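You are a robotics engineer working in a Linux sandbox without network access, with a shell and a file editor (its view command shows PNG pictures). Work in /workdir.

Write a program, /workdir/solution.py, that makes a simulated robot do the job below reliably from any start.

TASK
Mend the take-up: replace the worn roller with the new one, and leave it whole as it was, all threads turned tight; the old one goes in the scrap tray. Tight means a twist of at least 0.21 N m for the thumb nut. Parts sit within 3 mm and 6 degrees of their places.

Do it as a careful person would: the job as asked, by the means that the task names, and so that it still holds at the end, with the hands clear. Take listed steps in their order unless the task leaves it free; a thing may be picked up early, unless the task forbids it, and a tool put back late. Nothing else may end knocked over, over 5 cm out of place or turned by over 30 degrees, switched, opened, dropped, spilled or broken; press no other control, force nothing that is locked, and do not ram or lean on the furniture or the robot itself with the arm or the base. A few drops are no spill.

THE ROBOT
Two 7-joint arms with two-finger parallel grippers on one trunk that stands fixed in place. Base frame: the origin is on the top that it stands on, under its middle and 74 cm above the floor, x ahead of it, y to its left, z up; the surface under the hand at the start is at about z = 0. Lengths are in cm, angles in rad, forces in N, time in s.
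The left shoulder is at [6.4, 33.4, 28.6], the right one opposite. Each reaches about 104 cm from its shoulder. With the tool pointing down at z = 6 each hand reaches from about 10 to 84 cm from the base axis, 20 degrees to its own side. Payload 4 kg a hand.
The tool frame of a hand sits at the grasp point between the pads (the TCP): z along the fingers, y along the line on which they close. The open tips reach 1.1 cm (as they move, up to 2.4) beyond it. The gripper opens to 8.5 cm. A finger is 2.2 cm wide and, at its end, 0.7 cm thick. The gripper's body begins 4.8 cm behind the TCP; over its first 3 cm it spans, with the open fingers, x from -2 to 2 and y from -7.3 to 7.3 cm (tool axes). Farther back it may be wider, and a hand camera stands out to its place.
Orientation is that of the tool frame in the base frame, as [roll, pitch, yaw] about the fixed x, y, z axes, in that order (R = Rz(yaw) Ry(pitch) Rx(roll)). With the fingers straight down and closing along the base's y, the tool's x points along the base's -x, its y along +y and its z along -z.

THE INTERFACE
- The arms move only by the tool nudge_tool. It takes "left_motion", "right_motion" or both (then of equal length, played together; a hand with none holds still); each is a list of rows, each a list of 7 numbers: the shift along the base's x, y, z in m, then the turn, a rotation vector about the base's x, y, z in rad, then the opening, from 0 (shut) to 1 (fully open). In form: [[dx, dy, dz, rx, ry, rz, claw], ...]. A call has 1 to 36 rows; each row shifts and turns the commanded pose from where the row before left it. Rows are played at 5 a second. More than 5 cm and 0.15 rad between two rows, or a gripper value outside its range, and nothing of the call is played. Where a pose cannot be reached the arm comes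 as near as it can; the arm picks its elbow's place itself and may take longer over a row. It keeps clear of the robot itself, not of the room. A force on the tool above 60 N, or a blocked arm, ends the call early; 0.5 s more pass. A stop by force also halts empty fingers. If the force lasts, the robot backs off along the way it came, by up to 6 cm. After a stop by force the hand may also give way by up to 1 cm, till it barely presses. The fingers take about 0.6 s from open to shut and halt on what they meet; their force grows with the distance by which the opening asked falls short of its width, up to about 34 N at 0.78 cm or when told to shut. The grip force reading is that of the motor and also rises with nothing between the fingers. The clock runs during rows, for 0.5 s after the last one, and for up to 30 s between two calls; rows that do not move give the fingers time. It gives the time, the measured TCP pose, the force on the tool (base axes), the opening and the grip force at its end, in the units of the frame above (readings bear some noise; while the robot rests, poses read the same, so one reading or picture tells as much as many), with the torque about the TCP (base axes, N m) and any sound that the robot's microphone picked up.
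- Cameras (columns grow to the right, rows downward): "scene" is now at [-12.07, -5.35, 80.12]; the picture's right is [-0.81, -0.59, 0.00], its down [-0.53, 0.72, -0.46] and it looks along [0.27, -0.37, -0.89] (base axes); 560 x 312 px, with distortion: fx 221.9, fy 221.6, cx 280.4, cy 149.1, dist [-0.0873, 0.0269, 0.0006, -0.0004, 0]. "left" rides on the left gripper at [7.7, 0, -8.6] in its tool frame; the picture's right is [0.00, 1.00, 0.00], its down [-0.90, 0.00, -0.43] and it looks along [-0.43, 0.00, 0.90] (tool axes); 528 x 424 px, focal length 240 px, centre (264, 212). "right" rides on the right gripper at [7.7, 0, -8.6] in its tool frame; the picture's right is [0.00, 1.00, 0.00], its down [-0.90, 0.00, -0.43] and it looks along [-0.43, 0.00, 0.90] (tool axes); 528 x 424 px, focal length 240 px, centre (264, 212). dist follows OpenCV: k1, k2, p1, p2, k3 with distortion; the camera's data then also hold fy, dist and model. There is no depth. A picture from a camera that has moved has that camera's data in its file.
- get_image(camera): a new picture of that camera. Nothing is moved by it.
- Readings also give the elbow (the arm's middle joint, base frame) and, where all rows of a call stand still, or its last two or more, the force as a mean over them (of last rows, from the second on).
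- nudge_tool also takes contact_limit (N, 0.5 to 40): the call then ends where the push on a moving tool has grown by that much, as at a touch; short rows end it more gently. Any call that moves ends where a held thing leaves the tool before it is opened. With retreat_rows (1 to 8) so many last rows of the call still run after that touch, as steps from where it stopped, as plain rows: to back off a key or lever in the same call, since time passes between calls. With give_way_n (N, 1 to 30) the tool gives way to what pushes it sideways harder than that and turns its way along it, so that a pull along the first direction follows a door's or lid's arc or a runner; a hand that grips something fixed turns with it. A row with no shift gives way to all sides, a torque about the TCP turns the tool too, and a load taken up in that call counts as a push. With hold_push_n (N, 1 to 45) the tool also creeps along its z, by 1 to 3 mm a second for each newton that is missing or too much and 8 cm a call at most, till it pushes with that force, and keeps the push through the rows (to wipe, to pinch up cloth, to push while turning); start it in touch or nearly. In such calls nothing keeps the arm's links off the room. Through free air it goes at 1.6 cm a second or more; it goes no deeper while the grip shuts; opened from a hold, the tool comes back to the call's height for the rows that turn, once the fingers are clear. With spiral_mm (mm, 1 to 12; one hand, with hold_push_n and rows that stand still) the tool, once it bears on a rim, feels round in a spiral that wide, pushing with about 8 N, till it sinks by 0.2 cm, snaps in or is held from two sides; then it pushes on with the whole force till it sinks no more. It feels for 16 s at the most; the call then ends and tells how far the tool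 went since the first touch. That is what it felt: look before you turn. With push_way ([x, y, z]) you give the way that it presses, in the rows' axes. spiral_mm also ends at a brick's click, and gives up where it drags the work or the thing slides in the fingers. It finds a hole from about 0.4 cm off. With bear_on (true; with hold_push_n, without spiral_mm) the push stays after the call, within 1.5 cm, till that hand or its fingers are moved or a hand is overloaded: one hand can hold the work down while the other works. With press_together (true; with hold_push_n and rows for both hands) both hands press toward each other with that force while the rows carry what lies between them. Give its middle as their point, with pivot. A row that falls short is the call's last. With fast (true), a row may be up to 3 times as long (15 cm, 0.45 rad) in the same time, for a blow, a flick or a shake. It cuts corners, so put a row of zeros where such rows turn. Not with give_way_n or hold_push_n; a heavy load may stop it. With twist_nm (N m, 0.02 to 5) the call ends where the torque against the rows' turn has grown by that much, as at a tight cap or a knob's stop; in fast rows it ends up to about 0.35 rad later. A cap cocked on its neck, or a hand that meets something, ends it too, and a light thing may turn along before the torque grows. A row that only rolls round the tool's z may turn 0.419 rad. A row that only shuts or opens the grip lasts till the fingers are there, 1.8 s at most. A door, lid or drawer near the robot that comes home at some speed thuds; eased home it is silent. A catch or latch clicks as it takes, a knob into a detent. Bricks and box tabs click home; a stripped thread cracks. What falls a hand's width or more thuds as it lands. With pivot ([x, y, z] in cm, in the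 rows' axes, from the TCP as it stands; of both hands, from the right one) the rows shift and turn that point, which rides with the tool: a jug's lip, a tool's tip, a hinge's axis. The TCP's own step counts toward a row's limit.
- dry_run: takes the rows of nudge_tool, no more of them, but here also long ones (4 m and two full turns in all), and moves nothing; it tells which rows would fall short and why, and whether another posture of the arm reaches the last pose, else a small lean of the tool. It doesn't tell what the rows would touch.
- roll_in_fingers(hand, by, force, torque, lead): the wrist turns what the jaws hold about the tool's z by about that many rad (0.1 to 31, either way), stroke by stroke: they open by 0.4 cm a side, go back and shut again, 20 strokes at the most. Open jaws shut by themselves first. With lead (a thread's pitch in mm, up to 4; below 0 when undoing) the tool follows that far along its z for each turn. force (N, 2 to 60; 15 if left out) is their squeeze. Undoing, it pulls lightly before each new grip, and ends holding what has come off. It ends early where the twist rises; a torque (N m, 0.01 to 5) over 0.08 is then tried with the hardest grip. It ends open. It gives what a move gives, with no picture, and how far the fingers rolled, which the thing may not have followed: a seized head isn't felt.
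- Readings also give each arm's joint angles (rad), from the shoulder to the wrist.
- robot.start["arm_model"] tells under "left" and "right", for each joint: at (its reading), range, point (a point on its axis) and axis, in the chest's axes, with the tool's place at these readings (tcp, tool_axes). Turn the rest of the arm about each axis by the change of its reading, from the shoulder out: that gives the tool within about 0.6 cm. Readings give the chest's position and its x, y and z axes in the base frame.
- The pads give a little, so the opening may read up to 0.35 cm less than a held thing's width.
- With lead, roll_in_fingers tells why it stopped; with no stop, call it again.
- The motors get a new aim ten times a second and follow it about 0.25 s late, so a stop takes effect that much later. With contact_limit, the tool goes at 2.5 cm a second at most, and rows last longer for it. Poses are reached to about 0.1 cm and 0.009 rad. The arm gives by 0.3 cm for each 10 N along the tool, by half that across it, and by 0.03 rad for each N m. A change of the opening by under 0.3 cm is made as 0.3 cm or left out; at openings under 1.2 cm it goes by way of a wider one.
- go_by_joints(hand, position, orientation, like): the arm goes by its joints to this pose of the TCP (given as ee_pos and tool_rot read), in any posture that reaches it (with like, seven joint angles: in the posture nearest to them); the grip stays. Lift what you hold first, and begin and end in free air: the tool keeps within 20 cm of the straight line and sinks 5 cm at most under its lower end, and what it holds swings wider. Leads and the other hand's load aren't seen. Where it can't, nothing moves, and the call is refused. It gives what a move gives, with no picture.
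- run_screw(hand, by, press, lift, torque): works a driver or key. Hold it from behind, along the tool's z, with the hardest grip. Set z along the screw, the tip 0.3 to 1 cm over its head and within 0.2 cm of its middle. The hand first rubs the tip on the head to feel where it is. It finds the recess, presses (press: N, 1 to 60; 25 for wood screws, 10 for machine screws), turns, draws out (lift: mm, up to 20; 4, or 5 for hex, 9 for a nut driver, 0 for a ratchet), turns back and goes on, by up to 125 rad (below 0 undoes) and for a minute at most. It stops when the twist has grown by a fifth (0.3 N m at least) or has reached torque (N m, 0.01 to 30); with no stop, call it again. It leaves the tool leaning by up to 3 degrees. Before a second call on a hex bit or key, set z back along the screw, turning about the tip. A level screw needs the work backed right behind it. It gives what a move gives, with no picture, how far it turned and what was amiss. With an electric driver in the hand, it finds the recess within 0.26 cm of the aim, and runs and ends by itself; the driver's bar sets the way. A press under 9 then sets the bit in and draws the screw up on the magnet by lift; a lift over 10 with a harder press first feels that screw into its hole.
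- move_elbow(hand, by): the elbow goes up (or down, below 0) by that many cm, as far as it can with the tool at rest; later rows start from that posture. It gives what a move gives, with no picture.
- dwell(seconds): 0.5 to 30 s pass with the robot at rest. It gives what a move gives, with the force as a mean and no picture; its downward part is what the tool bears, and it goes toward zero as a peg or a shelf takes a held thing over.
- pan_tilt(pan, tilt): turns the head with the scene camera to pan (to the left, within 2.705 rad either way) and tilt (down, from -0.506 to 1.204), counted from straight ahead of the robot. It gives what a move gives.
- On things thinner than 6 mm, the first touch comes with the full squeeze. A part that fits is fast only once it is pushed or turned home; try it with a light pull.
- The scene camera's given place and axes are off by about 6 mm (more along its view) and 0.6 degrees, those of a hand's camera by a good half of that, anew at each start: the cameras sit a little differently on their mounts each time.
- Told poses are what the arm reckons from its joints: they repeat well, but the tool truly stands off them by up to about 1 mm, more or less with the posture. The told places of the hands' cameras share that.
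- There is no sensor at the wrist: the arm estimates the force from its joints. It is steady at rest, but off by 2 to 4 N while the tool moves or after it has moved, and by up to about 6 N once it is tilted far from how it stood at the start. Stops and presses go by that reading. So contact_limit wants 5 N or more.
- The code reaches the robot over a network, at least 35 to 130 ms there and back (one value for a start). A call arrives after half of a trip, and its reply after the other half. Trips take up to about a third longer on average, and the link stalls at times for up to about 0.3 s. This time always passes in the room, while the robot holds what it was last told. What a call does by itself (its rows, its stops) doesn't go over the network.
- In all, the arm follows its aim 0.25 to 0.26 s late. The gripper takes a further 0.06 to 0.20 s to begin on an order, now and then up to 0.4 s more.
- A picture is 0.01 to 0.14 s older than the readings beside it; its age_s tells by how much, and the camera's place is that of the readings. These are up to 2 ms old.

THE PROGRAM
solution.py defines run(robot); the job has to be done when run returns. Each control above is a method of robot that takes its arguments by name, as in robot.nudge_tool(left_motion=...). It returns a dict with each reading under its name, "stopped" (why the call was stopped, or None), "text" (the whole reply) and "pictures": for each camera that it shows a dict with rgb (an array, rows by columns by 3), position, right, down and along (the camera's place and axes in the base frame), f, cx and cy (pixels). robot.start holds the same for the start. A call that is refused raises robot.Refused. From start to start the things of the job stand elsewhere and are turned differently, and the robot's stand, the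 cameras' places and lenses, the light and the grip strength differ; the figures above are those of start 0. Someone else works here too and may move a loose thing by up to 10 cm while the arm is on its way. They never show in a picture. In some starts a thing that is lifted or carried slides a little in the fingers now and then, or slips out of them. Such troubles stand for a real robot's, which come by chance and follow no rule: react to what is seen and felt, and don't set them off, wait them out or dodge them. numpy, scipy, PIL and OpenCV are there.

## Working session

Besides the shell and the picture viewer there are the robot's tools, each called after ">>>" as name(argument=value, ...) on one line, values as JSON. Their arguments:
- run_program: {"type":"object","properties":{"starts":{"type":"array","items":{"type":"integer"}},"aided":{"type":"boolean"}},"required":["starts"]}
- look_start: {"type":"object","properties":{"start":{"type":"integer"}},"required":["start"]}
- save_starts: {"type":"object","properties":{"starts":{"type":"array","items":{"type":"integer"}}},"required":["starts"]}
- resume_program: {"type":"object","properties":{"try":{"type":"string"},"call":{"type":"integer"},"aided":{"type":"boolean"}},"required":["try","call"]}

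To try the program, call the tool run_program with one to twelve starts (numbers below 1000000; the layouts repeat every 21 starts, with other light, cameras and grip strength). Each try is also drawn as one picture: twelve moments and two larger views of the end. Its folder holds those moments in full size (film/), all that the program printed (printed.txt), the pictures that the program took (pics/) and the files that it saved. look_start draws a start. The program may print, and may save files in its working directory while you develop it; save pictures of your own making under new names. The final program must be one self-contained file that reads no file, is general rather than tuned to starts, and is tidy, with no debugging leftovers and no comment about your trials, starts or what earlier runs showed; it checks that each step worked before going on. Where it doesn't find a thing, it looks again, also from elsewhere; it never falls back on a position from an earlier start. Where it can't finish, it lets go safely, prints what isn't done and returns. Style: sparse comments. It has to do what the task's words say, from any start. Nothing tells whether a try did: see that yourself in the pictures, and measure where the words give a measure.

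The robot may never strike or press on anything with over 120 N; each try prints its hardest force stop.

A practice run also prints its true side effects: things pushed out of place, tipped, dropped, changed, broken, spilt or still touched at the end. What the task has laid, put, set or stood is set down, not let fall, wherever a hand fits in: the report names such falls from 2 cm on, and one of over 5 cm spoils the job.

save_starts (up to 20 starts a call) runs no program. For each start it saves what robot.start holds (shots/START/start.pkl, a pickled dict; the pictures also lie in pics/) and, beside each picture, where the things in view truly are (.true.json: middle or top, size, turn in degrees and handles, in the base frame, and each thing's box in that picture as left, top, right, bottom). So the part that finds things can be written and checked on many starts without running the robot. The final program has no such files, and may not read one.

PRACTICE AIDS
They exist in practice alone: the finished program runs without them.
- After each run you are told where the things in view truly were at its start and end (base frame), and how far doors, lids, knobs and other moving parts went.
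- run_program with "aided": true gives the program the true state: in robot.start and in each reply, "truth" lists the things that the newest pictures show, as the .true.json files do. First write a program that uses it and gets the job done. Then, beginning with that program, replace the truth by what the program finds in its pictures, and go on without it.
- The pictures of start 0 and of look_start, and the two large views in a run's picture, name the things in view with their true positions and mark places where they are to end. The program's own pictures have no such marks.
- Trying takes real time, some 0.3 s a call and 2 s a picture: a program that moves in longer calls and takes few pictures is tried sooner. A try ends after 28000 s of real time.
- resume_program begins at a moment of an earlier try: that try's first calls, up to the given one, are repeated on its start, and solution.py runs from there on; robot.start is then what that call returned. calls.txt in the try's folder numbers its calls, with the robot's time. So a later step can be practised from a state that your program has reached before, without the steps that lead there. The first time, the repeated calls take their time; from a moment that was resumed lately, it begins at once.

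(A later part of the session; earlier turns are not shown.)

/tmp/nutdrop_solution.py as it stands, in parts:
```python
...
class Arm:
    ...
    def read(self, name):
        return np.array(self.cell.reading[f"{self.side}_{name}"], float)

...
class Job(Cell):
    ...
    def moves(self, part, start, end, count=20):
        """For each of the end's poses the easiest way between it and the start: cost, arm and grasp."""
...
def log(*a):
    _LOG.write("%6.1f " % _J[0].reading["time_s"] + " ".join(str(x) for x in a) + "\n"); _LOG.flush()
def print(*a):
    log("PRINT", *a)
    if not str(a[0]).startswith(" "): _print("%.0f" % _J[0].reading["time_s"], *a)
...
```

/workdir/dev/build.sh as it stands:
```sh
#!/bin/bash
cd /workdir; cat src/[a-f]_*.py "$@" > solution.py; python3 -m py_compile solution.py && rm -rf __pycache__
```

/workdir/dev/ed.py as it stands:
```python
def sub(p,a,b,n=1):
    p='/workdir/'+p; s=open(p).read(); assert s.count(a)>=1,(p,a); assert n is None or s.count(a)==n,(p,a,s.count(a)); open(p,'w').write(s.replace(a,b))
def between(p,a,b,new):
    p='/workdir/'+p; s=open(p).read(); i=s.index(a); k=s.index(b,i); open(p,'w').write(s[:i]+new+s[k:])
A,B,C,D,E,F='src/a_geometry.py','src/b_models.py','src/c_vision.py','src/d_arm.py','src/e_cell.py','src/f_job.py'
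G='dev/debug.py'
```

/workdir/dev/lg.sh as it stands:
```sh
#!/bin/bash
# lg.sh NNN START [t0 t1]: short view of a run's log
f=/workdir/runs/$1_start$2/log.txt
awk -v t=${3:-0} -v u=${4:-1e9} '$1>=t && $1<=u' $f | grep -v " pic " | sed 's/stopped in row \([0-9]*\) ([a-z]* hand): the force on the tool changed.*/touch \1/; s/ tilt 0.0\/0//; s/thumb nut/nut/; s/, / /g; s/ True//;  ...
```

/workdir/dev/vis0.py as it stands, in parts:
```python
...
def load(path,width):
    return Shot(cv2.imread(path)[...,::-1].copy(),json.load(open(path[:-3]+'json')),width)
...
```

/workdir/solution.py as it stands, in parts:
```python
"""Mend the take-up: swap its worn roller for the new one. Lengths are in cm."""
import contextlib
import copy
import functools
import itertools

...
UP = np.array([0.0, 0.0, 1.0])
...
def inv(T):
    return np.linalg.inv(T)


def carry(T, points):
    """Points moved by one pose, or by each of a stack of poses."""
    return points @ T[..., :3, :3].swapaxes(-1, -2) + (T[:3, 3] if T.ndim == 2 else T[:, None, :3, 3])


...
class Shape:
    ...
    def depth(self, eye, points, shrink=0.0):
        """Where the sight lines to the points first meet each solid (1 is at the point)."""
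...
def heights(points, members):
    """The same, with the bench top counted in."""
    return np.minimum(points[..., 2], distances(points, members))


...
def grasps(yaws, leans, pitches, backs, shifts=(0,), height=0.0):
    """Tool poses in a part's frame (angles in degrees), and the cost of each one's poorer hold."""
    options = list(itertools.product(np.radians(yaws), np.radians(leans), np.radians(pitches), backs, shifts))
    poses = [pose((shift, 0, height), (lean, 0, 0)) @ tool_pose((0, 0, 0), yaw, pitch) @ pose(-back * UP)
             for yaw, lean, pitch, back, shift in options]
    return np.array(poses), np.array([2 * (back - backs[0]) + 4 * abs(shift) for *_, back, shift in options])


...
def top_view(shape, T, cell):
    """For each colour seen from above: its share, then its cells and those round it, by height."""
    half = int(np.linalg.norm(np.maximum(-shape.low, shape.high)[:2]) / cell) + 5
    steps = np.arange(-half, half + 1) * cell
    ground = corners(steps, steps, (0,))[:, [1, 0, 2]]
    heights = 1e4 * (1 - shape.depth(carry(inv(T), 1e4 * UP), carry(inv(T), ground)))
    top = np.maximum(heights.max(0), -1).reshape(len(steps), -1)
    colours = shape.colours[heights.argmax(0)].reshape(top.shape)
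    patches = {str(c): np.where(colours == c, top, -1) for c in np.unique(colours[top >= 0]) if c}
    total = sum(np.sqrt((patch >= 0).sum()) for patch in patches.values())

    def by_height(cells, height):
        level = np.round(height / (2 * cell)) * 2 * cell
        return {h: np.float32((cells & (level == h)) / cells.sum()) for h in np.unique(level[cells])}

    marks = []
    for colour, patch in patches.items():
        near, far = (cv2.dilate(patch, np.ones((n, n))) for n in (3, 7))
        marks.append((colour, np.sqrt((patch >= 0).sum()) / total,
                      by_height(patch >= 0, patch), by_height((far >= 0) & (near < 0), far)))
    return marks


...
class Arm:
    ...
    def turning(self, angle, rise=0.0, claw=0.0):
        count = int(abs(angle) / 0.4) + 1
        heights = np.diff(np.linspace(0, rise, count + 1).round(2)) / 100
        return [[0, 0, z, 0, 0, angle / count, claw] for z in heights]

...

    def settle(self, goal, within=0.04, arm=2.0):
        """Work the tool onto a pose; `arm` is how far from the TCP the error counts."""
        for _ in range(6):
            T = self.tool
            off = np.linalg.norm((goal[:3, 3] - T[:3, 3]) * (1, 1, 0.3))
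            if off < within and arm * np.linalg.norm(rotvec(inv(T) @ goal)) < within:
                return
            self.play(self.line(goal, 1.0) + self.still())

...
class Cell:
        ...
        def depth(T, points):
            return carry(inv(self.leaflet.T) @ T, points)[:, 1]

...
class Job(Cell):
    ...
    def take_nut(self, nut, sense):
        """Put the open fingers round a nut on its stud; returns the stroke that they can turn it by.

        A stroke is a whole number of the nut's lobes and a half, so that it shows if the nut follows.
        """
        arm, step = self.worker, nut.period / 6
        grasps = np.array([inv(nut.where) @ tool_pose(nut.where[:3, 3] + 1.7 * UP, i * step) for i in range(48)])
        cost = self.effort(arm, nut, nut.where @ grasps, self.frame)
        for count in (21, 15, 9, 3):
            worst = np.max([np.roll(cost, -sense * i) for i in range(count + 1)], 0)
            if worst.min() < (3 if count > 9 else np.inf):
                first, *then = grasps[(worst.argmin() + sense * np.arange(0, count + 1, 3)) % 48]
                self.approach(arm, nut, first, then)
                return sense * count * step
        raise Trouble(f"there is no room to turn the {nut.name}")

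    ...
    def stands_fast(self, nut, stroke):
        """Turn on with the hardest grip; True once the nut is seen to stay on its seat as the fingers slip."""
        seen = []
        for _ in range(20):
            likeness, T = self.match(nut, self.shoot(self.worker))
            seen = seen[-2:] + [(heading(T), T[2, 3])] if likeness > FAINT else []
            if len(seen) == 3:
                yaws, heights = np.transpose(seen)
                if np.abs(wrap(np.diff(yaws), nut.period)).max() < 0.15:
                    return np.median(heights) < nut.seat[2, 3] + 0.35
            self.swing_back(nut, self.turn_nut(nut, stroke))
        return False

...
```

>>> run_program(starts=[512,513,514,515,516,517,528,529,530,531,532,533], aided=true)

```text
start 512: the program ran to its end; ended at 1024 s after 491 calls; force stops 0; side effects: none; picture: runs/061_start512/film.png
truly, at the start (base frame, cm): take-up frame middle [14.5, 6.1, 6.5], turned -72.0 degrees; new roller middle [4.9, -13.9, 2.1], turned -109.0 degrees; steel roller middle [14.5, 6.1, 7.9], turned -72.0 degrees; bridge bar middle [14.5, 6.1, 10.7], turned -72.0 degrees; thumb nut middle [12.2, 13.2, 12.4], turned -72.0 degrees; thumb nut middle [16.8, -1.0, 12.4], turned -72.0 degrees; worn roller middle [14.5, 6.1, 3.7], turned -72.0 degrees; scrap tray top [25.8, -31.0, 0.4], turned -90.0 degrees; take-up leaflet middle [52.1, -0.7, 13.3], turned -89.0 degrees
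truly, at the end (base frame, cm): take-up frame middle [14.5, 6.1, 6.5], turned -73.0 degrees; new roller middle [14.4, 6.1, 3.7], turned -73.0 degrees; steel roller middle [14.4, 6.0, 7.9], turned -73.0 degrees; bridge bar middle [14.4, 6.1, 10.7], turned -73.0 degrees; thumb nut middle [12.3, 13.2, 12.4], turned 31.0 degrees; thumb nut middle [16.7, -1.1, 12.4], turned -60.0 degrees; worn roller middle [25.8, -31.0, 2.5], turned -90.0 degrees; scrap tray top [25.8, -31.0, 0.4], turned -90.0 degrees; scrap tray middle [25.8, -31.0, 1.4], turned -90.0 degrees; take-up leaflet middle [52.1, -0.7, 13.3], turned -89.0 degrees
482 Trying again: the new roller slipped out of the fingers.
599 Trying again: the bridge bar is not where it was.
1016 The take-up is mended.

start 513: the program ran to its end; ended at 1076 s after 505 calls; force stops 0; side effects: none; picture: runs/061_start513/film.png
truly, at the start (base frame, cm): take-up frame middle [14.8, -18.3, 6.5], turned -35.0 degrees; new roller middle [29.5, -49.3, 2.1], turned -33.0 degrees; steel roller middle [14.8, -18.3, 7.9], turned -35.0 degrees; bridge bar middle [14.8, -18.3, 10.7], turned -35.0 degrees; thumb nut middle [8.7, -14.0, 12.4], turned -35.0 degrees; thumb nut middle [20.9, -22.7, 12.4], turned -35.0 degrees; scrap tray top [47.2, -39.0, 0.4], turned -45.0 degrees; take-up leaflet middle [43.3, -7.5, 13.3], turned -38.0 degrees; scrap tray middle [47.2, -39.0, 1.4], turned -45.0 degrees
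truly, at the end (base frame, cm): take-up frame middle [14.8, -18.3, 6.5], turned -36.0 degrees; new roller middle [14.8, -18.3, 3.7], turned -36.0 degrees; steel roller middle [14.8, -18.3, 7.9], turned -35.0 degrees; bridge bar middle [14.8, -18.4, 10.7], turned -36.0 degrees; thumb nut middle [8.7, -14.0, 12.4], turned 78.0 degrees; thumb nut middle [20.9, -22.7, 12.4], turned 75.0 degrees; worn roller middle [47.4, -38.9, 2.5], turned -45.0 degrees; scrap tray top [47.2, -39.0, 0.4], turned -45.0 degrees; take-up leaflet middle [43.3, -7.5, 13.3], turned -38.0 degrees; scrap tray middle [47.2, -39.0, 1.4], turned -45.0 degrees
1071 The take-up is mended.

start 514: the program ran to its end; ended at 1143 s after 616 calls; force stops 0; side effects: none; picture: runs/061_start514/film.png
truly, at the start (base frame, cm): take-up frame middle [14.4, -17.7, 6.5], turned -76.0 degrees; new roller middle [26.6, -34.4, 2.1], turned -7.0 degrees; steel roller middle [14.4, -17.7, 7.9], turned -76.0 degrees; bridge bar middle [14.4, -17.7, 10.7], turned -76.0 degrees; thumb nut middle [12.6, -10.4, 12.4], turned -76.0 degrees; thumb nut middle [16.3, -25.0, 12.4], turned -76.0 degrees; worn roller middle [14.4, -17.7, 3.7], turned -76.0 degrees; scrap tray top [47.2, -39.0, 0.4], turned -45.0 degrees; take-up leaflet middle [51.6, -14.7, 13.3], turned -40.0 degrees; scrap tray middle [47.2, -39.0, 1.4], turned -45.0 degrees
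truly, at the end (base frame, cm): take-up frame middle [14.4, -17.7, 6.5], turned -76.0 degrees; new roller middle [14.4, -17.6, 3.7], turned -76.0 degrees; steel roller middle [14.4, -17.6, 7.9], turned -76.0 degrees; bridge bar middle [14.4, -17.8, 10.7], turned -76.0 degrees; thumb nut middle [12.6, -10.4, 12.4], turned 131.0 degrees; thumb nut middle [16.3, -25.0, 12.4], turned -48.0 degrees; worn roller middle [47.3, -38.9, 2.5], turned 135.0 degrees; scrap tray top [47.2, -39.0, 0.4], turned -45.0 degrees; take-up leaflet middle [51.6, -14.7, 13.3], turned -40.0 degrees
535 Trying again: the worn roller is not where it was.
584 Trying again: the right arm was stopped on its way.
1138 The take-up is mended.

start 515: the program ran to its end; ended at 1071 s after 505 calls; force stops 0; side effects: none; picture: runs/061_start515/film.png
truly, at the start (base frame, cm): take-up frame middle [15.0, -19.7, 6.5], turned -49.0 degrees; new roller middle [22.7, -42.8, 2.1], turned -26.0 degrees; steel roller middle [15.0, -19.7, 7.9], turned -49.0 degrees; bridge bar middle [15.0, -19.7, 10.7], turned -49.0 degrees; thumb nut middle [10.1, -14.0, 12.4], turned -49.0 degrees; thumb nut middle [19.9, -25.4, 12.4], turned -49.0 degrees; worn roller middle [15.0, -19.7, 3.7], turned -49.0 degrees; scrap tray top [47.2, -39.0, 0.4], turned -45.0 degrees; take-up leaflet middle [45.1, -4.9, 13.3], turned -48.0 degrees; scrap tray middle [47.2, -39.0, 1.4], turned -45.0 degrees
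truly, at the end (base frame, cm): take-up frame middle [15.0, -19.7, 6.5], turned -50.0 degrees; new roller middle [14.9, -19.7, 3.7], turned -50.0 degrees; steel roller middle [15.0, -19.7, 7.9], turned -50.0 degrees; bridge bar middle [15.0, -19.7, 10.7], turned -49.0 degrees; thumb nut middle [10.1, -13.9, 12.4], turned 59.0 degrees; thumb nut middle [19.9, -25.4, 12.4], turned -3.0 degrees; worn roller middle [47.2, -39.0, 2.5], turned 135.0 degrees; scrap tray top [47.2, -39.0, 0.4], turned -45.0 degrees; take-up leaflet middle [45.1, -4.9, 13.3], turned -48.0 degrees; scrap tray middle [47.2, -39.0, 1.4], turned -45.0 degrees
480 Trying again: the worn roller is not where it was.
1065 The take-up is mended.

start 516: the program ran to its end; ended at 989 s after 490 calls; force stops 0; side effects: none; picture: runs/061_start516/film.png
truly, at the start (base frame, cm): take-up frame middle [14.1, -17.8, 6.5], turned -32.0 degrees; new roller middle [21.0, -48.5, 2.1], turned -62.0 degrees; steel roller middle [14.1, -17.8, 7.9], turned -32.0 degrees; bridge bar middle [14.1, -17.8, 10.7], turned -32.0 degrees; thumb nut middle [7.7, -13.9, 12.4], turned -32.0 degrees; thumb nut middle [20.5, -21.8, 12.4], turned -32.0 degrees; scrap tray top [47.2, -39.0, 0.4], turned -45.0 degrees; take-up leaflet middle [45.4, -8.4, 13.3], turned -52.0 degrees; scrap tray middle [47.2, -39.0, 1.4], turned -45.0 degrees
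truly, at the end (base frame, cm): take-up frame middle [14.1, -17.8, 6.5], turned -32.0 degrees; new roller middle [14.0, -17.8, 3.7], turned -32.0 degrees; steel roller middle [14.1, -17.9, 7.9], turned -32.0 degrees; bridge bar middle [14.0, -17.8, 10.7], turned -32.0 degrees; thumb nut middle [7.7, -13.9, 12.4], turned 3.0 degrees; thumb nut middle [20.5, -21.8, 12.4], turned 82.0 degrees; worn roller middle [47.2, -39.0, 2.5], turned -45.0 degrees; scrap tray top [47.2, -39.0, 0.4], turned -45.0 degrees; take-up leaflet middle [45.4, -8.4, 13.3], turned -52.0 degrees
985 The take-up is mended.

start 517: the program ran to its end; ended at 1024 s after 513 calls; force stops 0; side effects: none; picture: runs/061_start517/film.png
truly, at the start (base frame, cm): take-up frame middle [12.8, -15.2, 6.5], turned -42.0 degrees; new roller middle [20.7, -42.6, 2.1], turned -18.0 degrees; steel roller middle [12.8, -15.2, 7.9], turned -42.0 degrees; bridge bar middle [12.8, -15.2, 10.7], turned -42.0 degrees; thumb nut middle [7.2, -10.2, 12.4], turned -42.0 degrees; thumb nut middle [18.4, -20.2, 12.4], turned -42.0 degrees; scrap tray top [47.2, -39.0, 0.4], turned -45.0 degrees; take-up leaflet middle [41.0, -5.4, 13.3], turned -40.0 degrees; scrap tray middle [47.2, -39.0, 1.4], turned -45.0 degrees
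truly, at the end (base frame, cm): take-up frame middle [12.9, -15.1, 6.5], turned -42.0 degrees; new roller middle [12.9, -15.2, 3.7], turned -42.0 degrees; steel roller middle [12.9, -15.1, 7.9], turned -42.0 degrees; bridge bar middle [12.9, -15.2, 10.7], turned -42.0 degrees; thumb nut middle [7.3, -10.1, 12.4], turned -155.0 degrees; thumb nut middle [18.4, -20.2, 12.4], turned 63.0 degrees; worn roller middle [47.2, -39.0, 2.5], turned -45.0 degrees; scrap tray top [47.2, -39.0, 0.4], turned -45.0 degrees; take-up leaflet middle [41.0, -5.4, 13.3], turned -40.0 degrees
318 Trying again: the second thumb nut slipped out of the fingers.
524 Trying again: the new roller slipped out of the fingers.
1019 The take-up is mended.

start 528: the program ran to its end; ended at 1081 s after 515 calls; force stops 0; side effects: none; picture: runs/061_start528/film.png
truly, at the start (base frame, cm): take-up frame middle [12.5, -17.0, 6.5], turned -17.0 degrees; new roller middle [25.0, -54.7, 2.1], turned -37.0 degrees; steel roller middle [12.5, -17.0, 7.9], turned -17.0 degrees; bridge bar middle [12.5, -17.0, 10.7], turned -17.0 degrees; thumb nut middle [5.3, -14.7, 12.4], turned -17.0 degrees; thumb nut middle [19.7, -19.2, 12.4], turned -17.0 degrees; scrap tray top [47.2, -39.0, 0.4], turned -45.0 degrees; take-up leaflet middle [48.5, -5.9, 13.3], turned -50.0 degrees; scrap tray middle [47.2, -39.0, 1.4], turned -45.0 degrees
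truly, at the end (base frame, cm): take-up frame middle [12.5, -16.9, 6.5], turned -18.0 degrees; new roller middle [12.5, -16.9, 3.7], turned -18.0 degrees; steel roller middle [12.6, -16.9, 7.9], turned -18.0 degrees; bridge bar middle [12.5, -16.9, 10.7], turned -18.0 degrees; thumb nut middle [5.4, -14.6, 12.4], turned 59.0 degrees; thumb nut middle [19.7, -19.2, 12.4], turned 129.0 degrees; worn roller middle [47.3, -39.1, 2.5], turned -45.0 degrees; scrap tray top [47.2, -39.0, 0.4], turned -45.0 degrees; take-up leaflet middle [48.5, -5.9, 13.3], turned -50.0 degrees
209 Trying again: the first thumb nut slipped out of the fingers.
1076 The take-up is mended.

start 529: the program ran to its end; ended at 1054 s after 520 calls; force stops 0; side effects: none; picture: runs/061_start529/film.png
truly, at the start (base frame, cm): take-up frame middle [13.3, -16.7, 6.5], turned -16.0 degrees; new roller middle [38.0, -45.9, 2.1], turned -32.0 degrees; steel roller middle [13.3, -16.7, 7.9], turned -16.0 degrees; bridge bar middle [13.3, -16.7, 10.7], turned -16.0 degrees; thumb nut middle [6.1, -14.6, 12.4], turned -16.0 degrees; thumb nut middle [20.5, -18.8, 12.4], turned -16.0 degrees; scrap tray top [47.2, -39.0, 0.4], turned -45.0 degrees; scrap tray middle [47.2, -39.0, 1.4], turned -45.0 degrees; take-up leaflet middle [51.6, -16.9, 13.3], turned -43.0 degrees
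truly, at the end (base frame, cm): take-up frame middle [13.3, -16.7, 6.5], turned -16.0 degrees; new roller middle [13.2, -16.7, 3.7], turned -16.0 degrees; steel roller middle [13.2, -16.7, 7.9], turned -17.0 degrees; bridge bar middle [13.3, -16.8, 10.7], turned -17.0 degrees; thumb nut middle [6.1, -14.6, 12.4], turned 63.0 degrees; thumb nut middle [20.5, -18.8, 12.4], turned 94.0 degrees; worn roller middle [47.2, -39.0, 2.5], turned -45.0 degrees; scrap tray top [47.2, -39.0, 0.4], turned -45.0 degrees; take-up leaflet middle [51.6, -16.9, 13.3], turned -43.0 degrees
559 Trying again: the left arm cannot get at the new roller.
1048 The take-up is mended.

start 530: the program ran to its end; ended at 1079 s after 566 calls; force stops 0; side effects: none; picture: runs/061_start530/film.png
truly, at the start (base frame, cm): take-up frame middle [14.5, -19.7, 6.5], turned -65.0 degrees; new roller middle [31.2, -46.5, 2.1], turned -20.0 degrees; steel roller middle [14.5, -19.7, 7.9], turned -65.0 degrees; bridge bar middle [14.5, -19.7, 10.7], turned -65.0 degrees; thumb nut middle [11.4, -12.9, 12.4], turned -65.0 degrees; thumb nut middle [17.6, -26.5, 12.4], turned -65.0 degrees; worn roller middle [14.5, -19.7, 3.7], turned -65.0 degrees; scrap tray top [47.2, -39.0, 0.4], turned -45.0 degrees; scrap tray middle [47.2, -39.0, 1.4], turned -45.0 degrees; take-up leaflet middle [47.9, -5.5, 13.3], turned -39.0 degrees
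truly, at the end (base frame, cm): take-up frame middle [14.5, -19.7, 6.5], turned -66.0 degrees; new roller middle [14.6, -19.7, 3.7], turned -66.0 degrees; steel roller middle [14.6, -19.7, 7.9], turned -66.0 degrees; bridge bar middle [14.5, -19.7, 10.7], turned -66.0 degrees; thumb nut middle [11.4, -12.8, 12.4], turned 43.0 degrees; thumb nut middle [17.6, -26.5, 12.4], turned -36.0 degrees; worn roller middle [47.3, -39.1, 2.5], turned -45.0 degrees; scrap tray top [47.2, -39.0, 0.4], turned -45.0 degrees; take-up leaflet middle [47.9, -5.5, 13.3], turned -39.0 degrees; scrap tray middle [47.2, -39.0, 1.4], turned -45.0 degrees
1074 The take-up is mended.

start 531: the program ran to its end; ended at 1099 s after 581 calls; force stops 0; side effects: none; picture: runs/061_start531/film.png
truly, at the start (base frame, cm): take-up frame middle [12.8, -19.1, 6.5], turned -56.0 degrees; new roller middle [20.9, -42.7, 2.1], turned -65.0 degrees; steel roller middle [12.8, -19.1, 7.9], turned -56.0 degrees; bridge bar middle [12.8, -19.1, 10.7], turned -56.0 degrees; thumb nut middle [8.6, -12.9, 12.4], turned -56.0 degrees; thumb nut middle [17.0, -25.3, 12.4], turned -56.0 degrees; worn roller middle [12.8, -19.1, 3.7], turned -56.0 degrees; scrap tray top [47.2, -39.0, 0.4], turned -45.0 degrees; scrap tray middle [47.2, -39.0, 1.4], turned -45.0 degrees; take-up leaflet middle [51.6, -18.4, 13.3], turned -48.0 degrees
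truly, at the end (base frame, cm): take-up frame middle [12.8, -19.1, 6.5], turned -56.0 degrees; new roller middle [12.8, -19.1, 3.7], turned -56.0 degrees; steel roller middle [12.9, -19.2, 7.9], turned -56.0 degrees; bridge bar middle [12.8, -19.2, 10.7], turned -56.0 degrees; thumb nut middle [8.6, -12.9, 12.4], turned -100.0 degrees; thumb nut middle [17.0, -25.3, 12.4], turned 166.0 degrees; worn roller middle [47.3, -39.0, 2.5], turned 135.0 degrees; scrap tray top [47.2, -39.0, 0.4], turned -45.0 degrees; take-up leaflet middle [51.6, -18.4, 13.3], turned -48.0 degrees
850 Trying again: the first thumb nut is not where it was.
1093 The take-up is mended.

start 532: the program ran to its end; ended at 1104 s after 563 calls; force stops 0; side effects: none; picture: runs/061_start532/film.png
truly, at the start (base frame, cm): take-up frame middle [10.0, -15.5, 6.5], turned -65.0 degrees; new roller middle [18.3, -47.8, 2.1], turned -27.0 degrees; steel roller middle [10.0, -15.5, 7.9], turned -65.0 degrees; bridge bar middle [10.0, -15.5, 10.7], turned -65.0 degrees; thumb nut middle [6.8, -8.7, 12.4], turned -65.0 degrees; thumb nut middle [13.2, -22.3, 12.4], turned -65.0 degrees; worn roller middle [10.0, -15.5, 3.7], turned -65.0 degrees; scrap tray top [47.2, -39.0, 0.4], turned -45.0 degrees; take-up leaflet middle [44.4, -4.1, 13.3], turned -38.0 degrees; scrap tray middle [47.2, -39.0, 1.4], turned -45.0 degrees
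truly, at the end (base frame, cm): take-up frame middle [10.0, -15.5, 6.5], turned -65.0 degrees; new roller middle [10.0, -15.5, 3.7], turned -65.0 degrees; steel roller middle [10.0, -15.5, 7.9], turned -65.0 degrees; bridge bar middle [10.0, -15.4, 10.7], turned -65.0 degrees; thumb nut middle [6.8, -8.7, 12.4], turned 39.0 degrees; thumb nut middle [13.2, -22.2, 12.4], turned -91.0 degrees; worn roller middle [47.3, -39.2, 2.5], turned -45.0 degrees; scrap tray top [47.2, -39.0, 0.4], turned -45.0 degrees; take-up leaflet middle [44.4, -4.1, 13.3], turned -38.0 degrees; scrap tray middle [47.2, -39.0, 1.4], turned -45.0 degrees
1098 The take-up is mended.

start 533: the program ran to its end; ended at 977 s after 483 calls; force stops 0; side effects: none; picture: runs/061_start533/film.png
truly, at the start (base frame, cm): take-up frame middle [14.5, 6.1, 6.5], turned -72.0 degrees; new roller middle [4.9, -13.9, 2.1], turned -109.0 degrees; steel roller middle [14.5, 6.1, 7.9], turned -72.0 degrees; bridge bar middle [14.5, 6.1, 10.7], turned -72.0 degrees; thumb nut middle [12.2, 13.2, 12.4], turned -72.0 degrees; thumb nut middle [16.8, -1.0, 12.4], turned -72.0 degrees; worn roller middle [14.5, 6.1, 3.7], turned -72.0 degrees; scrap tray top [25.8, -31.0, 0.4], turned -90.0 degrees; take-up leaflet middle [52.1, -0.7, 13.3], turned -89.0 degrees; scrap tray middle [25.8, -31.0, 1.4], turned -90.0 degrees
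truly, at the end (base frame, cm): take-up frame middle [14.6, 6.1, 6.5], turned -72.0 degrees; new roller middle [14.6, 6.1, 3.7], turned -72.0 degrees; steel roller middle [14.5, 6.1, 7.9], turned -72.0 degrees; bridge bar middle [14.6, 6.1, 10.7], turned -72.0 degrees; thumb nut middle [12.3, 13.3, 12.4], turned 37.0 degrees; thumb nut middle [16.9, -1.0, 12.4], turned -53.0 degrees; worn roller middle [25.9, -31.0, 2.5], turned -90.0 degrees; scrap tray top [25.8, -31.0, 0.4], turned -90.0 degrees; scrap tray middle [25.8, -31.0, 1.4], turned -90.0 degrees
970 The take-up is mended.
```

```bash
cd /workdir && dev/lg.sh 061 514 525 650 | cut -c1-260; grep -a "584\.\|58[0-9]\.[0-9] call" runs/061_start514/log.txt | cut -c1-600; echo; dev/lg.sh 061 529 550 575 | cut -c1-200
```

```text
 528.8  track worn roller L0.84 at [26.0 4.2 2.1] err [-0.05 0.11 0.01] yaw -0.1 
 533.5  track worn roller False L0.01 at [26.0 4.2 2.1] err [-4.35 -4.99 0.01] yaw -0.1 
 535.2 TROUBLE call 276 the worn roller is not where it was
 535.2 PRINT Trying again: the worn roller is not where it was.
 536.3  track worn roller False L0.01 at [26.0 4.2 2.1] err [-4.35 -4.99 0.01] yaw -0.1 
 536.3  traces ['0.87 [30.0 9.0 2.0] 1.0' '0.20 [30.0 3.0 5.0] 0.3']
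 536.3  retire left [0.88 0.6 0.32 0.81 -0.18 1.75 -0.12] [-2.0 -2.0 -0.0]
 554.6  traces ['0.89 [31.0 9.0 2.0] 1.0']
 554.6  HUNT worn roller at [30.7 9.2 2.1] err [0.25 -0.04 0.01] yaw -0.5  
 554.6 PLAN call 283 worn roller left tilt 29.0 to [47.2 -39.2 2.5] scrap tray 
 568.5 UNTWIST right [0.72 0.59 -1.56 1.31 0.61 1.79 1.78] [7.0 7.0 40.0]
 571.3 ELBOW right [21.0 -48.0 65.0] [-1.0 -41.0 69.0] wall 52.5
 571.3 call 289  []
 574.1 ELBOW right [8.0 -48.0 68.0] [-2.0 -41.0 69.0] wall 61.0
 574.1 call 291  []
 576.7 ELBOW right [2.0 -48.0 68.0] [-5.0 -37.0 69.0] wall 65.1
 576.7 call 293  []
 580.6 ELBOW right [17.0 -26.0 68.0] [10.0 -35.0 70.0] wall 44.0
 580.6 call 295  []
 582.4 call 296  []
 584.2 TROUBLE call 296 the right arm was stopped on its way
 584.2 PRINT Trying again: the right arm was stopped on its way.
 585.2  track worn roller L0.80 at [30.2 9.3 2.1] err [-0.22 0.07 0.01] yaw -0.5 
 585.2 PLAN call 298 worn roller left tilt 29.0 to [47.2 -39.2 2.5] scrap tray 
 595.0 UNTWIST right [-0.89 0.22 -0.35 1.33 0.08 1.6 0.65] [38.0 -56.0 40.0]
 597.0  retire right [-0.79 0.61 -0.17 0.78 0.1 1.76 0.14] [-1.0 -2.0 -0.0]
 607.9  track worn roller L0.89 at [30.3 9.2 2.1] err [-0.05 -0.01 0.01] yaw -0.4 
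 612.9  track worn roller L0.88 at [30.3 9.2 2.1] err [-0.06 0.04 0.01] yaw -0.5 
 620.0  lift 3.79 30.5
 632.1  track worn roller L0.85 at [47.1 -39.3 7.0] err [-0.09 -0.1 0.04] yaw -0.4 tilt 0.4/0 rel [3.21 0.11 2.7]
 632.1  track scrap tray L0.92 at [47.2 -39.1 -0.0] err [-0.03 -0.11 -0.0] yaw -0.4 
 637.2  lower [0.03 0.01 0.01] [-0.4 0.7 3.1]
 641.8  track scrap tray L0.87 at [47.2 -39.2 -0.0] err [-0.02 -0.16 -0.0] yaw -0.2 
 641.8  track worn roller L0.87 at [47.2 -39.1 2.5] err [-0.1 -0.19 0.0] yaw 0.1 tilt 0.4/0 rel [0.03 -0.06 2.5]
 641.8 STEP 7 put in the new roller call 328
 641.8 PLAN call 328 new roller left tilt 0.0 to [14.4 -17.8 3.7] take-up 
 641.8  retire right [-0.79 0.61 -0.17 0.78 0.1 1.76 0.14] [-1.0 -2.0 -0.0]
 647.1  track new roller L0.85 at [26.6 -34.5 2.1] err [-0.03 -0.11 0.01] yaw 0.3 
 580.6 call 295  []
 582.4 call 296  []
 584.2 TROUBLE call 296 the right arm was stopped on its way
 584.2 PRINT Trying again: the right arm was stopped on its way.

 553.4  track new roller L0.85 at [26.1 -44.0 2.1] err [0.01 0.01 0.01] yaw 0.2 
 553.4 PLAN call 263 new roller left tilt 14.0 to [13.4 -16.8 3.7] take-up 
 557.2 call 266  []
 558.4  retire right [-0.39 0.61 0.61 0.84 -0.34 1.77 0.32] [4.0 4.0 -1.0]
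 559.4  go left False [26.0 -42.0 12.0] off 42.31 elbow [20.0 15.0 64.0]
 559.4 TROUBLE call 267 the left arm cannot get at the new roller
 559.4 PRINT Trying again: the left arm cannot get at the new roller.
 560.5  track new roller L0.82 at [26.4 -44.1 2.1] err [0.26 -0.06 0.01] yaw -0.0 
 560.5 PLAN call 269 new roller left tilt 14.0 to [13.4 -16.8 3.7] take-up 
 560.5 call 270  []
 562.2  retire right [-0.48 0.59 0.4 0.84 -0.22 1.75 0.25] [2.0 3.0 -0.0]
 567.5  track new roller L0.92 at [26.2 -44.1 2.1] err [0.09 -0.07 0.01] yaw 0.2 
 572.5  track new roller L0.87 at [26.2 -44.1 2.1] err [0.1 -0.09 0.01] yaw 0.2 
```

```bash
cd /workdir && python3 - <<'E'
import json,numpy as np
for l in open('runs/061_start514/moves.jsonl'):
    d=json.loads(l)
    if 536<d['t']<600 and d['k']!='follow':
        print(d['k'],d.get('n'),d['t'],d['side'],len(d['rows']),np.round(d['q1'],2).tolist(),{k:(np.round(v,1).tolist() if not isinstance(v,str) else v[:200]) for k,v in d.items() if k not in('k','n','t','side','rows','q0','q1')})
E
python3 - <<'E'
import pickle
d=pickle.load(open('/workdir/runs/061_start514/trouble296.pkl','rb')); print(d['reading']['text'][:700]); print(d['start']['arm_model']['right']['range'])
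E
```

```text
time_s: 584.2
left_ee_pos: [46.14, -4.02, 37.97]
left_tool_rot: [-3.137, -0.004, -0.525]
left_contact_force: [-0.3, 1.0, -0.8]
left_wrist_torque: [-0.1, -0.1, 0.0]
left_gripper_width: 5.4
left_gripper_force: 0.0
left_joint angles: [0.88, 0.599, 0.325, 0.808, -0.178, 1.754, -0.117]
left_elbow: [21.59, 14.99, 63.19]
right_ee_pos: [41.8, -58.8, 38.38]
right_tool_rot: [3.136, 0.0, 0.093]
right_contact_force: [-1.0, 0.1, -1.0]
right_wrist_torque: [-0.13, -0.08, 0.03]
right_gripper_width: 6.0
right_gripper_force: 0.1
right_joint angles: [-3.063, -0.665, -1.573, 1.223, -0.693, 1.836, 1.363]
right_elbow: [32.31, -29.71, 61.29]
right hand out of reach, approached as far as the arm can: row 4 (row 4: 
[[-3.05433, 3.05433], [-2.19911, 2.19911], [-3.05433, 3.05433], [0.03491, 2.53073], [-3.05433, 3.05433], [-2.04204, 2.04204], [-3.05433, 3.05433]]Traceback (most recent call last):
  File "<stdin>", line 5, in <module>
    return _wrapfunc(a, 'round', decimals=decimals, out=out)
    return _wrapit(obj, method, *args, **kwds)
    result = getattr(arr, method)(*args, **kwds)
TypeError: unsupported operand type(s) for *: 'NoneType' and 'float'
```

```bash
cd /workdir && python3 - <<'E'
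import json,numpy as np
for l in open('runs/061_start514/moves.jsonl'):
    d=json.loads(l)
    if 536<d['t']<600 and d['k']!='follow':
        print(d['k'],d.get('n'),d['t'],d['side'],len(d['rows']),np.round(d['q1'],2).tolist(),{k:v for k,v in d.items() if k not in('k','n','t','side','rows','q0','q1') and v is not None})
E
python3 - <<'E'
import pickle
d=pickle.load(open('/workdir/runs/061_start514/trouble296.pkl','rb')); print(d['reading']['text'][620:1100])
E
sed -n 277,300p runs/061_start514/calls.txt | tr '\n' ';'
```

```text
nudge_tool 280 551.0 right 36 [-0.76, -0.14, -1.93, 1.81, 0.13, 1.27, 1.63] {'elbow': [0.41, -29.6, 70.2], 'pos': [19.87, -4.77, 31.15], 'rot': [-3.128, 0.253, 2.839]}
nudge_tool 281 553.5 right 10 [-1.49, -0.26, -2.43, 1.83, -0.16, 0.87, 3.04] {'elbow': [3.49, -21.81, 69.11], 'pos': [26.58, 5.64, 25.26], 'rot': [-3.142, 0.251, -2.355]}
nudge_tool 285 562.9 right 9 [-1.19, -0.25, -2.5, 1.32, -0.14, 1.62, 2.59] {'elbow': [0.48, -23.82, 69.31], 'pos': [7.19, 6.92, 39.96], 'rot': [-3.138, 0.004, -2.358]}
go_by_joints 286 568.5 right 0 [0.72, 0.59, -1.56, 1.31, 0.61, 1.79, 1.78] {'elbow': [23.99, -18.59, 63.79], 'pos': [7.22, 7.01, 39.97], 'rot': [-3.14, 0.005, -2.362]}
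nudge_tool 288 571.3 right 10 [-0.69, 0.54, -2.29, 1.77, 0.4, 1.74, 0.93] {'elbow': [21.2, -47.72, 65.0], 'pos': [19.59, -16.94, 39.37], 'rot': [-3.137, 0.004, 2.536]}
move_elbow 289 573.2 right 0 [-1.26, 0.33, -2.44, 1.77, 0.22, 1.63, 1.35] {'elbow': [8.41, -45.99, 68.61], 'pos': [19.59, -16.85, 39.32], 'rot': [-3.136, 0.005, 2.538]}
nudge_tool 290 574.1 right 1 [-1.34, 0.36, -2.44, 1.79, 0.23, 1.64, 1.28] {'elbow': [7.7, -47.61, 68.09], 'pos': [20.86, -19.25, 39.3], 'rot': [-3.138, 0.003, 2.397]}
move_elbow 291 575.4 right 0 [-1.54, 0.32, -2.53, 1.79, 0.18, 1.62, 1.39] {'elbow': [4.71, -46.0, 68.6], 'pos': [20.85, -19.21, 39.3], 'rot': [-3.138, 0.006, 2.398]}
nudge_tool 292 576.7 right 3 [-1.7, 0.39, -2.44, 1.8, 0.25, 1.65, 1.22] {'elbow': [2.2, -48.28, 67.6], 'pos': [24.56, -26.45, 39.08], 'rot': [-3.138, 0.002, 1.978]}
move_elbow 293 577.9 right 0 [-1.92, 0.34, -2.54, 1.8, 0.19, 1.62, 1.35] {'elbow': [-0.3, -45.3, 68.4], 'pos': [24.56, -26.41, 39.07], 'rot': [-3.138, 0.004, 1.979]}
nudge_tool 294 580.6 right 10 [-2.68, -0.31, -1.75, 1.48, -0.3, 1.61, 1.5] {'elbow': [17.39, -25.9, 68.5], 'pos': [37.05, -50.21, 38.44], 'rot': [-3.137, 0.003, 0.59]}
move_elbow 295 582.4 right 0 [-3.0, -0.15, -2.3, 1.49, -0.11, 1.55, 1.29] {'elbow': [12.58, -30.5, 70.11], 'pos': [37.02, -50.16, 38.45], 'rot': [-3.14, 0.004, 0.592]}
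nudge_tool 296 584.2 right 10 [-3.06, -0.66, -1.57, 1.22, -0.69, 1.84, 1.36] {'elbow': [32.31, -29.71, 61.29], 'pos': [41.8, -58.8, 38.38], 'rot': [3.136, 0.0, 0.093]}
nudge_tool 300 589.0 right 4 [-2.94, -0.59, -1.49, 1.31, -0.61, 1.83, 1.38] {'elbow': [29.3, -27.08, 63.1], 'pos': [38.44, -56.29, 39.97], 'rot': [3.136, 0.0, 0.093]}
go_by_joints 301 595.0 right 0 [-0.89, 0.22, -0.35, 1.33, 0.08, 1.6, 0.65] {'elbow': [11.22, -40.28, 69.71], 'pos': [38.45, -56.32, 39.96], 'rot': [3.135, -0.003, 0.096]}
nudge_tool 303 597.0 right 7 [-0.79, 0.61, -0.17, 0.78, 0.1, 1.76, 0.14] {'elbow': [22.41, -50.5, 63.12], 'pos': [46.99, -69.08, 38.01], 'rot': [-3.141, 0.004, -0.527]}
nudge_tool 304 598.0 left 1 [0.88, 0.6, 0.32, 0.81, -0.18, 1.75, -0.12] {'elbow': [21.69, 14.98, 63.21], 'pos': [46.14, -4.02, 37.96], 'rot': [-3.137, -0.004, -0.525]}
61.29]
right hand out of reach, approached as far as the arm can: row 4 (row 4: joint 1 at its end (1 is at the shoulder); short by 0.9 cm and 0.052 rad)
right joints allow a turn about the tool's z of: [4.538, -1.745]
chest position: [-0.01, 0.02, 28.57]
chest axes: [[1.0, 0.0, 0.0], [0.0, 1.0, 0.0], [0.0, 0.0, 1.0]]
head pan, tilt: [-1.054, 1.166]
277 536.3 s dwell;278 536.3 s get_image;279 543.1 s dry_run;280 551.0 s nudge_tool;281 553.5 s nudge_tool;282 554.6 s dwell;283 554.6 s get_image;284 560.6 s dry_run;285 562.9 s nudge_tool;286 568.5 s go_by_joints;287 568.6 s dry_run;288 571.3 s nudge_tool;289 573.2 s move_elbow;290 574.1 s nudge_tool;291 575.4 s move_elbow;292 576.7 s nudge_tool;293 577.9 s move_elbow;294 580.6 s nudge_tool;295 582.4 s move_elbow;296 584.2 s nudge_tool;297 585.2 s dwell;298 585.3 s get_image;299 587.7 s dry_run;300 589.0 s nudge_tool;
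```

```bash
cd /workdir && python3 - <<'E'
import glob,re,numpy as np
rows=[]
for f in sorted(glob.glob('runs/059_*/log.txt')+glob.glob('runs/061_*/log.txt')+glob.glob('runs/04[67]_*/log.txt')):
    t=open(f).read()
    for part in re.split(r'STEP \d+ ',t):
        if not part.startswith('screw'): continue
        part=part[part.rindex('NUT call'):]
        stop='torque grew' in part
        after=part[part.rindex('torque grew'):] if stop else part
        tw=[(float(a),float(b)) for a,b in re.findall(r'twist (-?[\d.]+) ([\d.]+)',after)]
        true=re.findall(r'\[\((-?[\d.]+), ([\d.]+)\)\]',after)
        rows.append((max(a for a,b in tw),tw[-1][1],stop,[float(a) for a,b in true[-3:]],f.split('/')[1]))
print(len(rows),'nuts; torque stop in',sum(r[2] for r in rows))
print('max twist read at stroke ends',np.percentile([r[0] for r in rows],[0,5,50,100]).round(2),'grip',np.percentile([r[1] for r in rows],[0,50,100]))
print('true turn in last two strokes',np.percentile([abs((r[3][-1]-r[3][0]+180)%360-180) for r in rows if len(r[3])==3],[50,90,100]))
for r in sorted(rows)[:5]: print(r)
print([l.strip() for f in glob.glob('runs/0[4-6]*/log.txt') for l in open(f) if 'crack' in l][:3])
E
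```

```text
92 nuts; torque stop in 92
max twist read at stroke ends [0.03 0.25 0.52 0.82] grip [30. 38. 45.]
true turn in last two strokes [  2.   35.2 137. ]
(0.03, 40.0, True, [12.0, 3.0, 3.0], '061_start516')
(0.04, 37.0, True, [-20.0, -20.0, -21.0], '047_start400')
(0.18, 40.0, True, [38.0, 37.0, 37.0], '061_start533')
(0.2, 38.0, True, [-20.0, -23.0, -23.0], '059_start505')
(0.24, 41.0, True, [-52.0, -53.0, -53.0], '046_start218')
[]
```

```bash
cd /workdir && python3 - <<'E'
import glob,re,numpy as np
n=0
for f in sorted(glob.glob('runs/059_*/log.txt')+glob.glob('runs/061_*/log.txt')+glob.glob('runs/04[67]_*/log.txt')):
    t=open(f).read()
    for part in re.split(r'STEP \d+ ',t):
        if not part.startswith('screw'): continue
        part=part[part.rindex('NUT call'):]
        after=part[part.rindex('torque grew'):]
        tw=[float(a) for a,b in re.findall(r'twist (-?[\d.]+) ([\d.]+)',after)]
        true=[float(a) for a,b in re.findall(r'\[\((-?[\d.]+), ([\d.]+)\)\]',after)]
        seen=re.findall(r'yaw L([\d.]+) (-?\d+) z',after)
        if abs((true[-1]-true[-3]+180)%360-180)>9:
            print(f.split('/')[1],part.split('\n')[0][-14:],'true',true,'seen',[int(b) for a,b in seen],'tw',tw)
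E
```

```text
046_start292  stroke -158.0 true [-86.0, 116.0, 34.0, 34.0] seen [-14, 14, 17, 18] tw [-0.01, 0.02, 0.48, 0.49]
046_start313 0 stroke -68.0 true [-171.0, 122.0, 54.0, -13.0, -81.0, -126.0, -132.0] seen [-4, 19, -4, 19, -6, -5, -13] tw [0.1, 0.21, 0.64, 0.76]
046_start359  stroke -158.0 true [104.0, -54.0, 148.0, -9.0, -145.0, -146.0] seen [-6, 17, -6, 20, 17, 17] tw [-0.11, 0.48, 0.29]
047_start399 7 stroke -68.0 true [-46.0, -114.0, 179.0, 111.0, 43.0, -24.0, -92.0, -143.0, -148.0] seen [19, -6, 19, -7, 20, -7, 15, 9, 6] tw [0.08, 0.24, 0.47, 0.53]
047_start414  stroke -158.0 true [63.0, -95.0, 108.0, 64.0, 64.0] seen [-22, 0, -22, -21, -20] tw [-0.09, -0.09, 0.21, 0.37]
059_start508  stroke -158.0 true [97.0, 87.0, 87.0] seen [-21, 15, 13] tw [-0.39, 0.29, 0.27]
061_start514  stroke -158.0 true [14.0, -143.0, 133.0, 131.0] seen [0, -22, -16, -17] tw [0.26, 0.19, 0.31, 0.31]
061_start514 9 stroke -68.0 true [-99.0, -167.0, 125.0, 57.0, -10.0, -47.0, -48.0] seen [21, -1, 21, -1, 21, -15, -16] tw [0.11, 0.16, 0.29, 0.57]
061_start515  stroke -158.0 true [-115.0, 88.0, -70.0, 133.0, -3.0, -3.0] seen [-18, 2, -18, 2, 2, 2] tw [-0.25, 0.32, 0.3]
061_start531  stroke -158.0 true [145.0, -13.0, -171.0, 32.0, -100.0, -101.0] seen [19, -2, 21, -2, 1, 0] tw [0.15, 0.3, 0.38]
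061_start531 4 stroke -68.0 true [-168.0, 125.0, 57.0, -10.0, -78.0, -146.0, 166.0, 166.0] seen [-22, 4, -22, 0, -22, 0, -1, -6] tw [-0.03, 0.09, 0.39, 0.32]
```

```bash
cd /workdir && python3 - <<'E'
exec(open('dev/ed.py').read())
sub(A,'''"""Mend the take-up: swap its worn roller for the new one. Lengths are in cm."""''',
'''"""Mend the take-up: swap its worn roller for the new one.

Things are found by fitting their shapes to the pictures; arms, grasps and routes are chosen from what is found.
Lengths are in cm.
"""''')
sub(C,'''    heights = 1e4 * (1 - shape.depth(carry(inv(T), 1e4 * UP), carry(inv(T), ground)))
    top = np.maximum(heights.max(0), -1).reshape(len(steps), -1)
    colours = shape.colours[heights.argmax(0)].reshape(top.shape)''','''    tops = 1e4 * (1 - shape.depth(carry(inv(T), 1e4 * UP), carry(inv(T), ground)))
    top = np.maximum(tops.max(0), -1).reshape(len(steps), -1)
    colours = shape.colours[tops.argmax(0)].reshape(top.shape)''')
sub(D,'''        heights = np.diff(np.linspace(0, rise, count + 1).round(2)) / 100
        return [[0, 0, z, 0, 0, angle / count, claw] for z in heights]''','''        rises = np.diff(np.linspace(0, rise, count + 1).round(2)) / 100
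        return [[0, 0, z, 0, 0, angle / count, claw] for z in rises]''')
sub(D,'''    def settle(self, goal, within=0.04, arm=2.0):
        """Work the tool onto a pose; `arm` is how far from the TCP the error counts."""''','''    def settle(self, goal, within=0.04, lever=2.0):
        """Work the tool onto a pose; `lever` is how far from the TCP the error counts."""''')
sub(D,'off < within and arm * np.linalg','off < within and lever * np.linalg')
sub(F,'''                yaws, heights = np.transpose(seen)''','''                yaws, levels = np.transpose(seen)''')
sub(F,'np.median(heights) < nut.seat','np.median(levels) < nut.seat')
sub(F,'''        grasps = np.array([inv(nut.where) @''','''        holds = np.array([inv(nut.where) @''')
sub(F,'nut.where @ grasps, self.frame)','nut.where @ holds, self.frame)')
sub(F,'first, *then = grasps[(worst','first, *then = holds[(worst')
E
dev/build.sh && python3 - <<'E'
import ast,builtins,re,collections
src=open('/workdir/solution.py').read(); tree=ast.parse(src)
top={n.name for n in tree.body if isinstance(n,(ast.FunctionDef,ast.ClassDef))}
consts={t.id for n in tree.body if isinstance(n,ast.Assign) for t in ast.walk(n) if isinstance(t,ast.Name) and isinstance(t.ctx,ast.Store)}
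for f in ast.walk(tree):
    if isinstance(f,ast.FunctionDef):
        loc={n.id for n in ast.walk(f) if isinstance(n,ast.Name) and isinstance(n.ctx,ast.Store)}|{a.arg for a in f.args.args}
        used={n.id for n in ast.walk(f) if isinstance(n,ast.Name) and isinstance(n.ctx,ast.Load)}
        sh=loc&(top|consts|set(dir(builtins)))-{'_'}
        if sh: print('shadow',f.name,sh)
        un=loc-used-{'_','self'}
        if un: print('unused',f.name,un)
words=collections.Counter(re.findall(r'\w+',src))
print('once:',[n.name for n in ast.walk(tree) if isinstance(n,(ast.FunctionDef,ast.ClassDef)) and words[n.name]<2],[c for c in consts if words[c]<2])
E
awk 'length>120' solution.py; grep -n "#" solution.py | cut -c1-150
```

```text
unused to_state {'x', 'y'}
shadow __init__ {'corners'}
shadow nearest_edges {'best'}
shadow askew_candidates {'best'}
once: ['run'] []
27:# ---------------------------------------------------------------- poses and solids
207:# ---------------------------------------------------------------- what things look like
210:TIGHT = 0.21  # N m
249:    outlines += 2 * flanks  # short as they are, they tell its tilt
415:# ---------------------------------------------------------------- seeing
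417:# Lightness, red over green and green over blue (the bench top has 1, 0, 0), then their tolerances.
688:# ---------------------------------------------------------------- moving an arm
791:    # ---- what the arm can do, reckoned for its elbow-up posture
845:    # ---- playing rows
920:    # ---- routes
1025:# ---------------------------------------------------------------- knowing where things are
1027:# How far a pose may be from where it is expected: shifts, then turns.
1032:CAMERA = np.array([7.7, 0, -8.6])  # in the tool frame
1035:AHEAD, RANGE = np.array([22.0, 0.0, 0.0]), 62  # where things are looked for
1094:    # ---- pictures
1161:    # ---- finding things
1223:        if thing in self.nuts:  # its turn about its own axis is of no account
1408:# ---------------------------------------------------------------- the job
1427:    # ---- choosing arms, grasps and places
1578:    # ---- picking up and setting down
1775:    # ---- turning the nuts
1851:    # ---- from start to end
```

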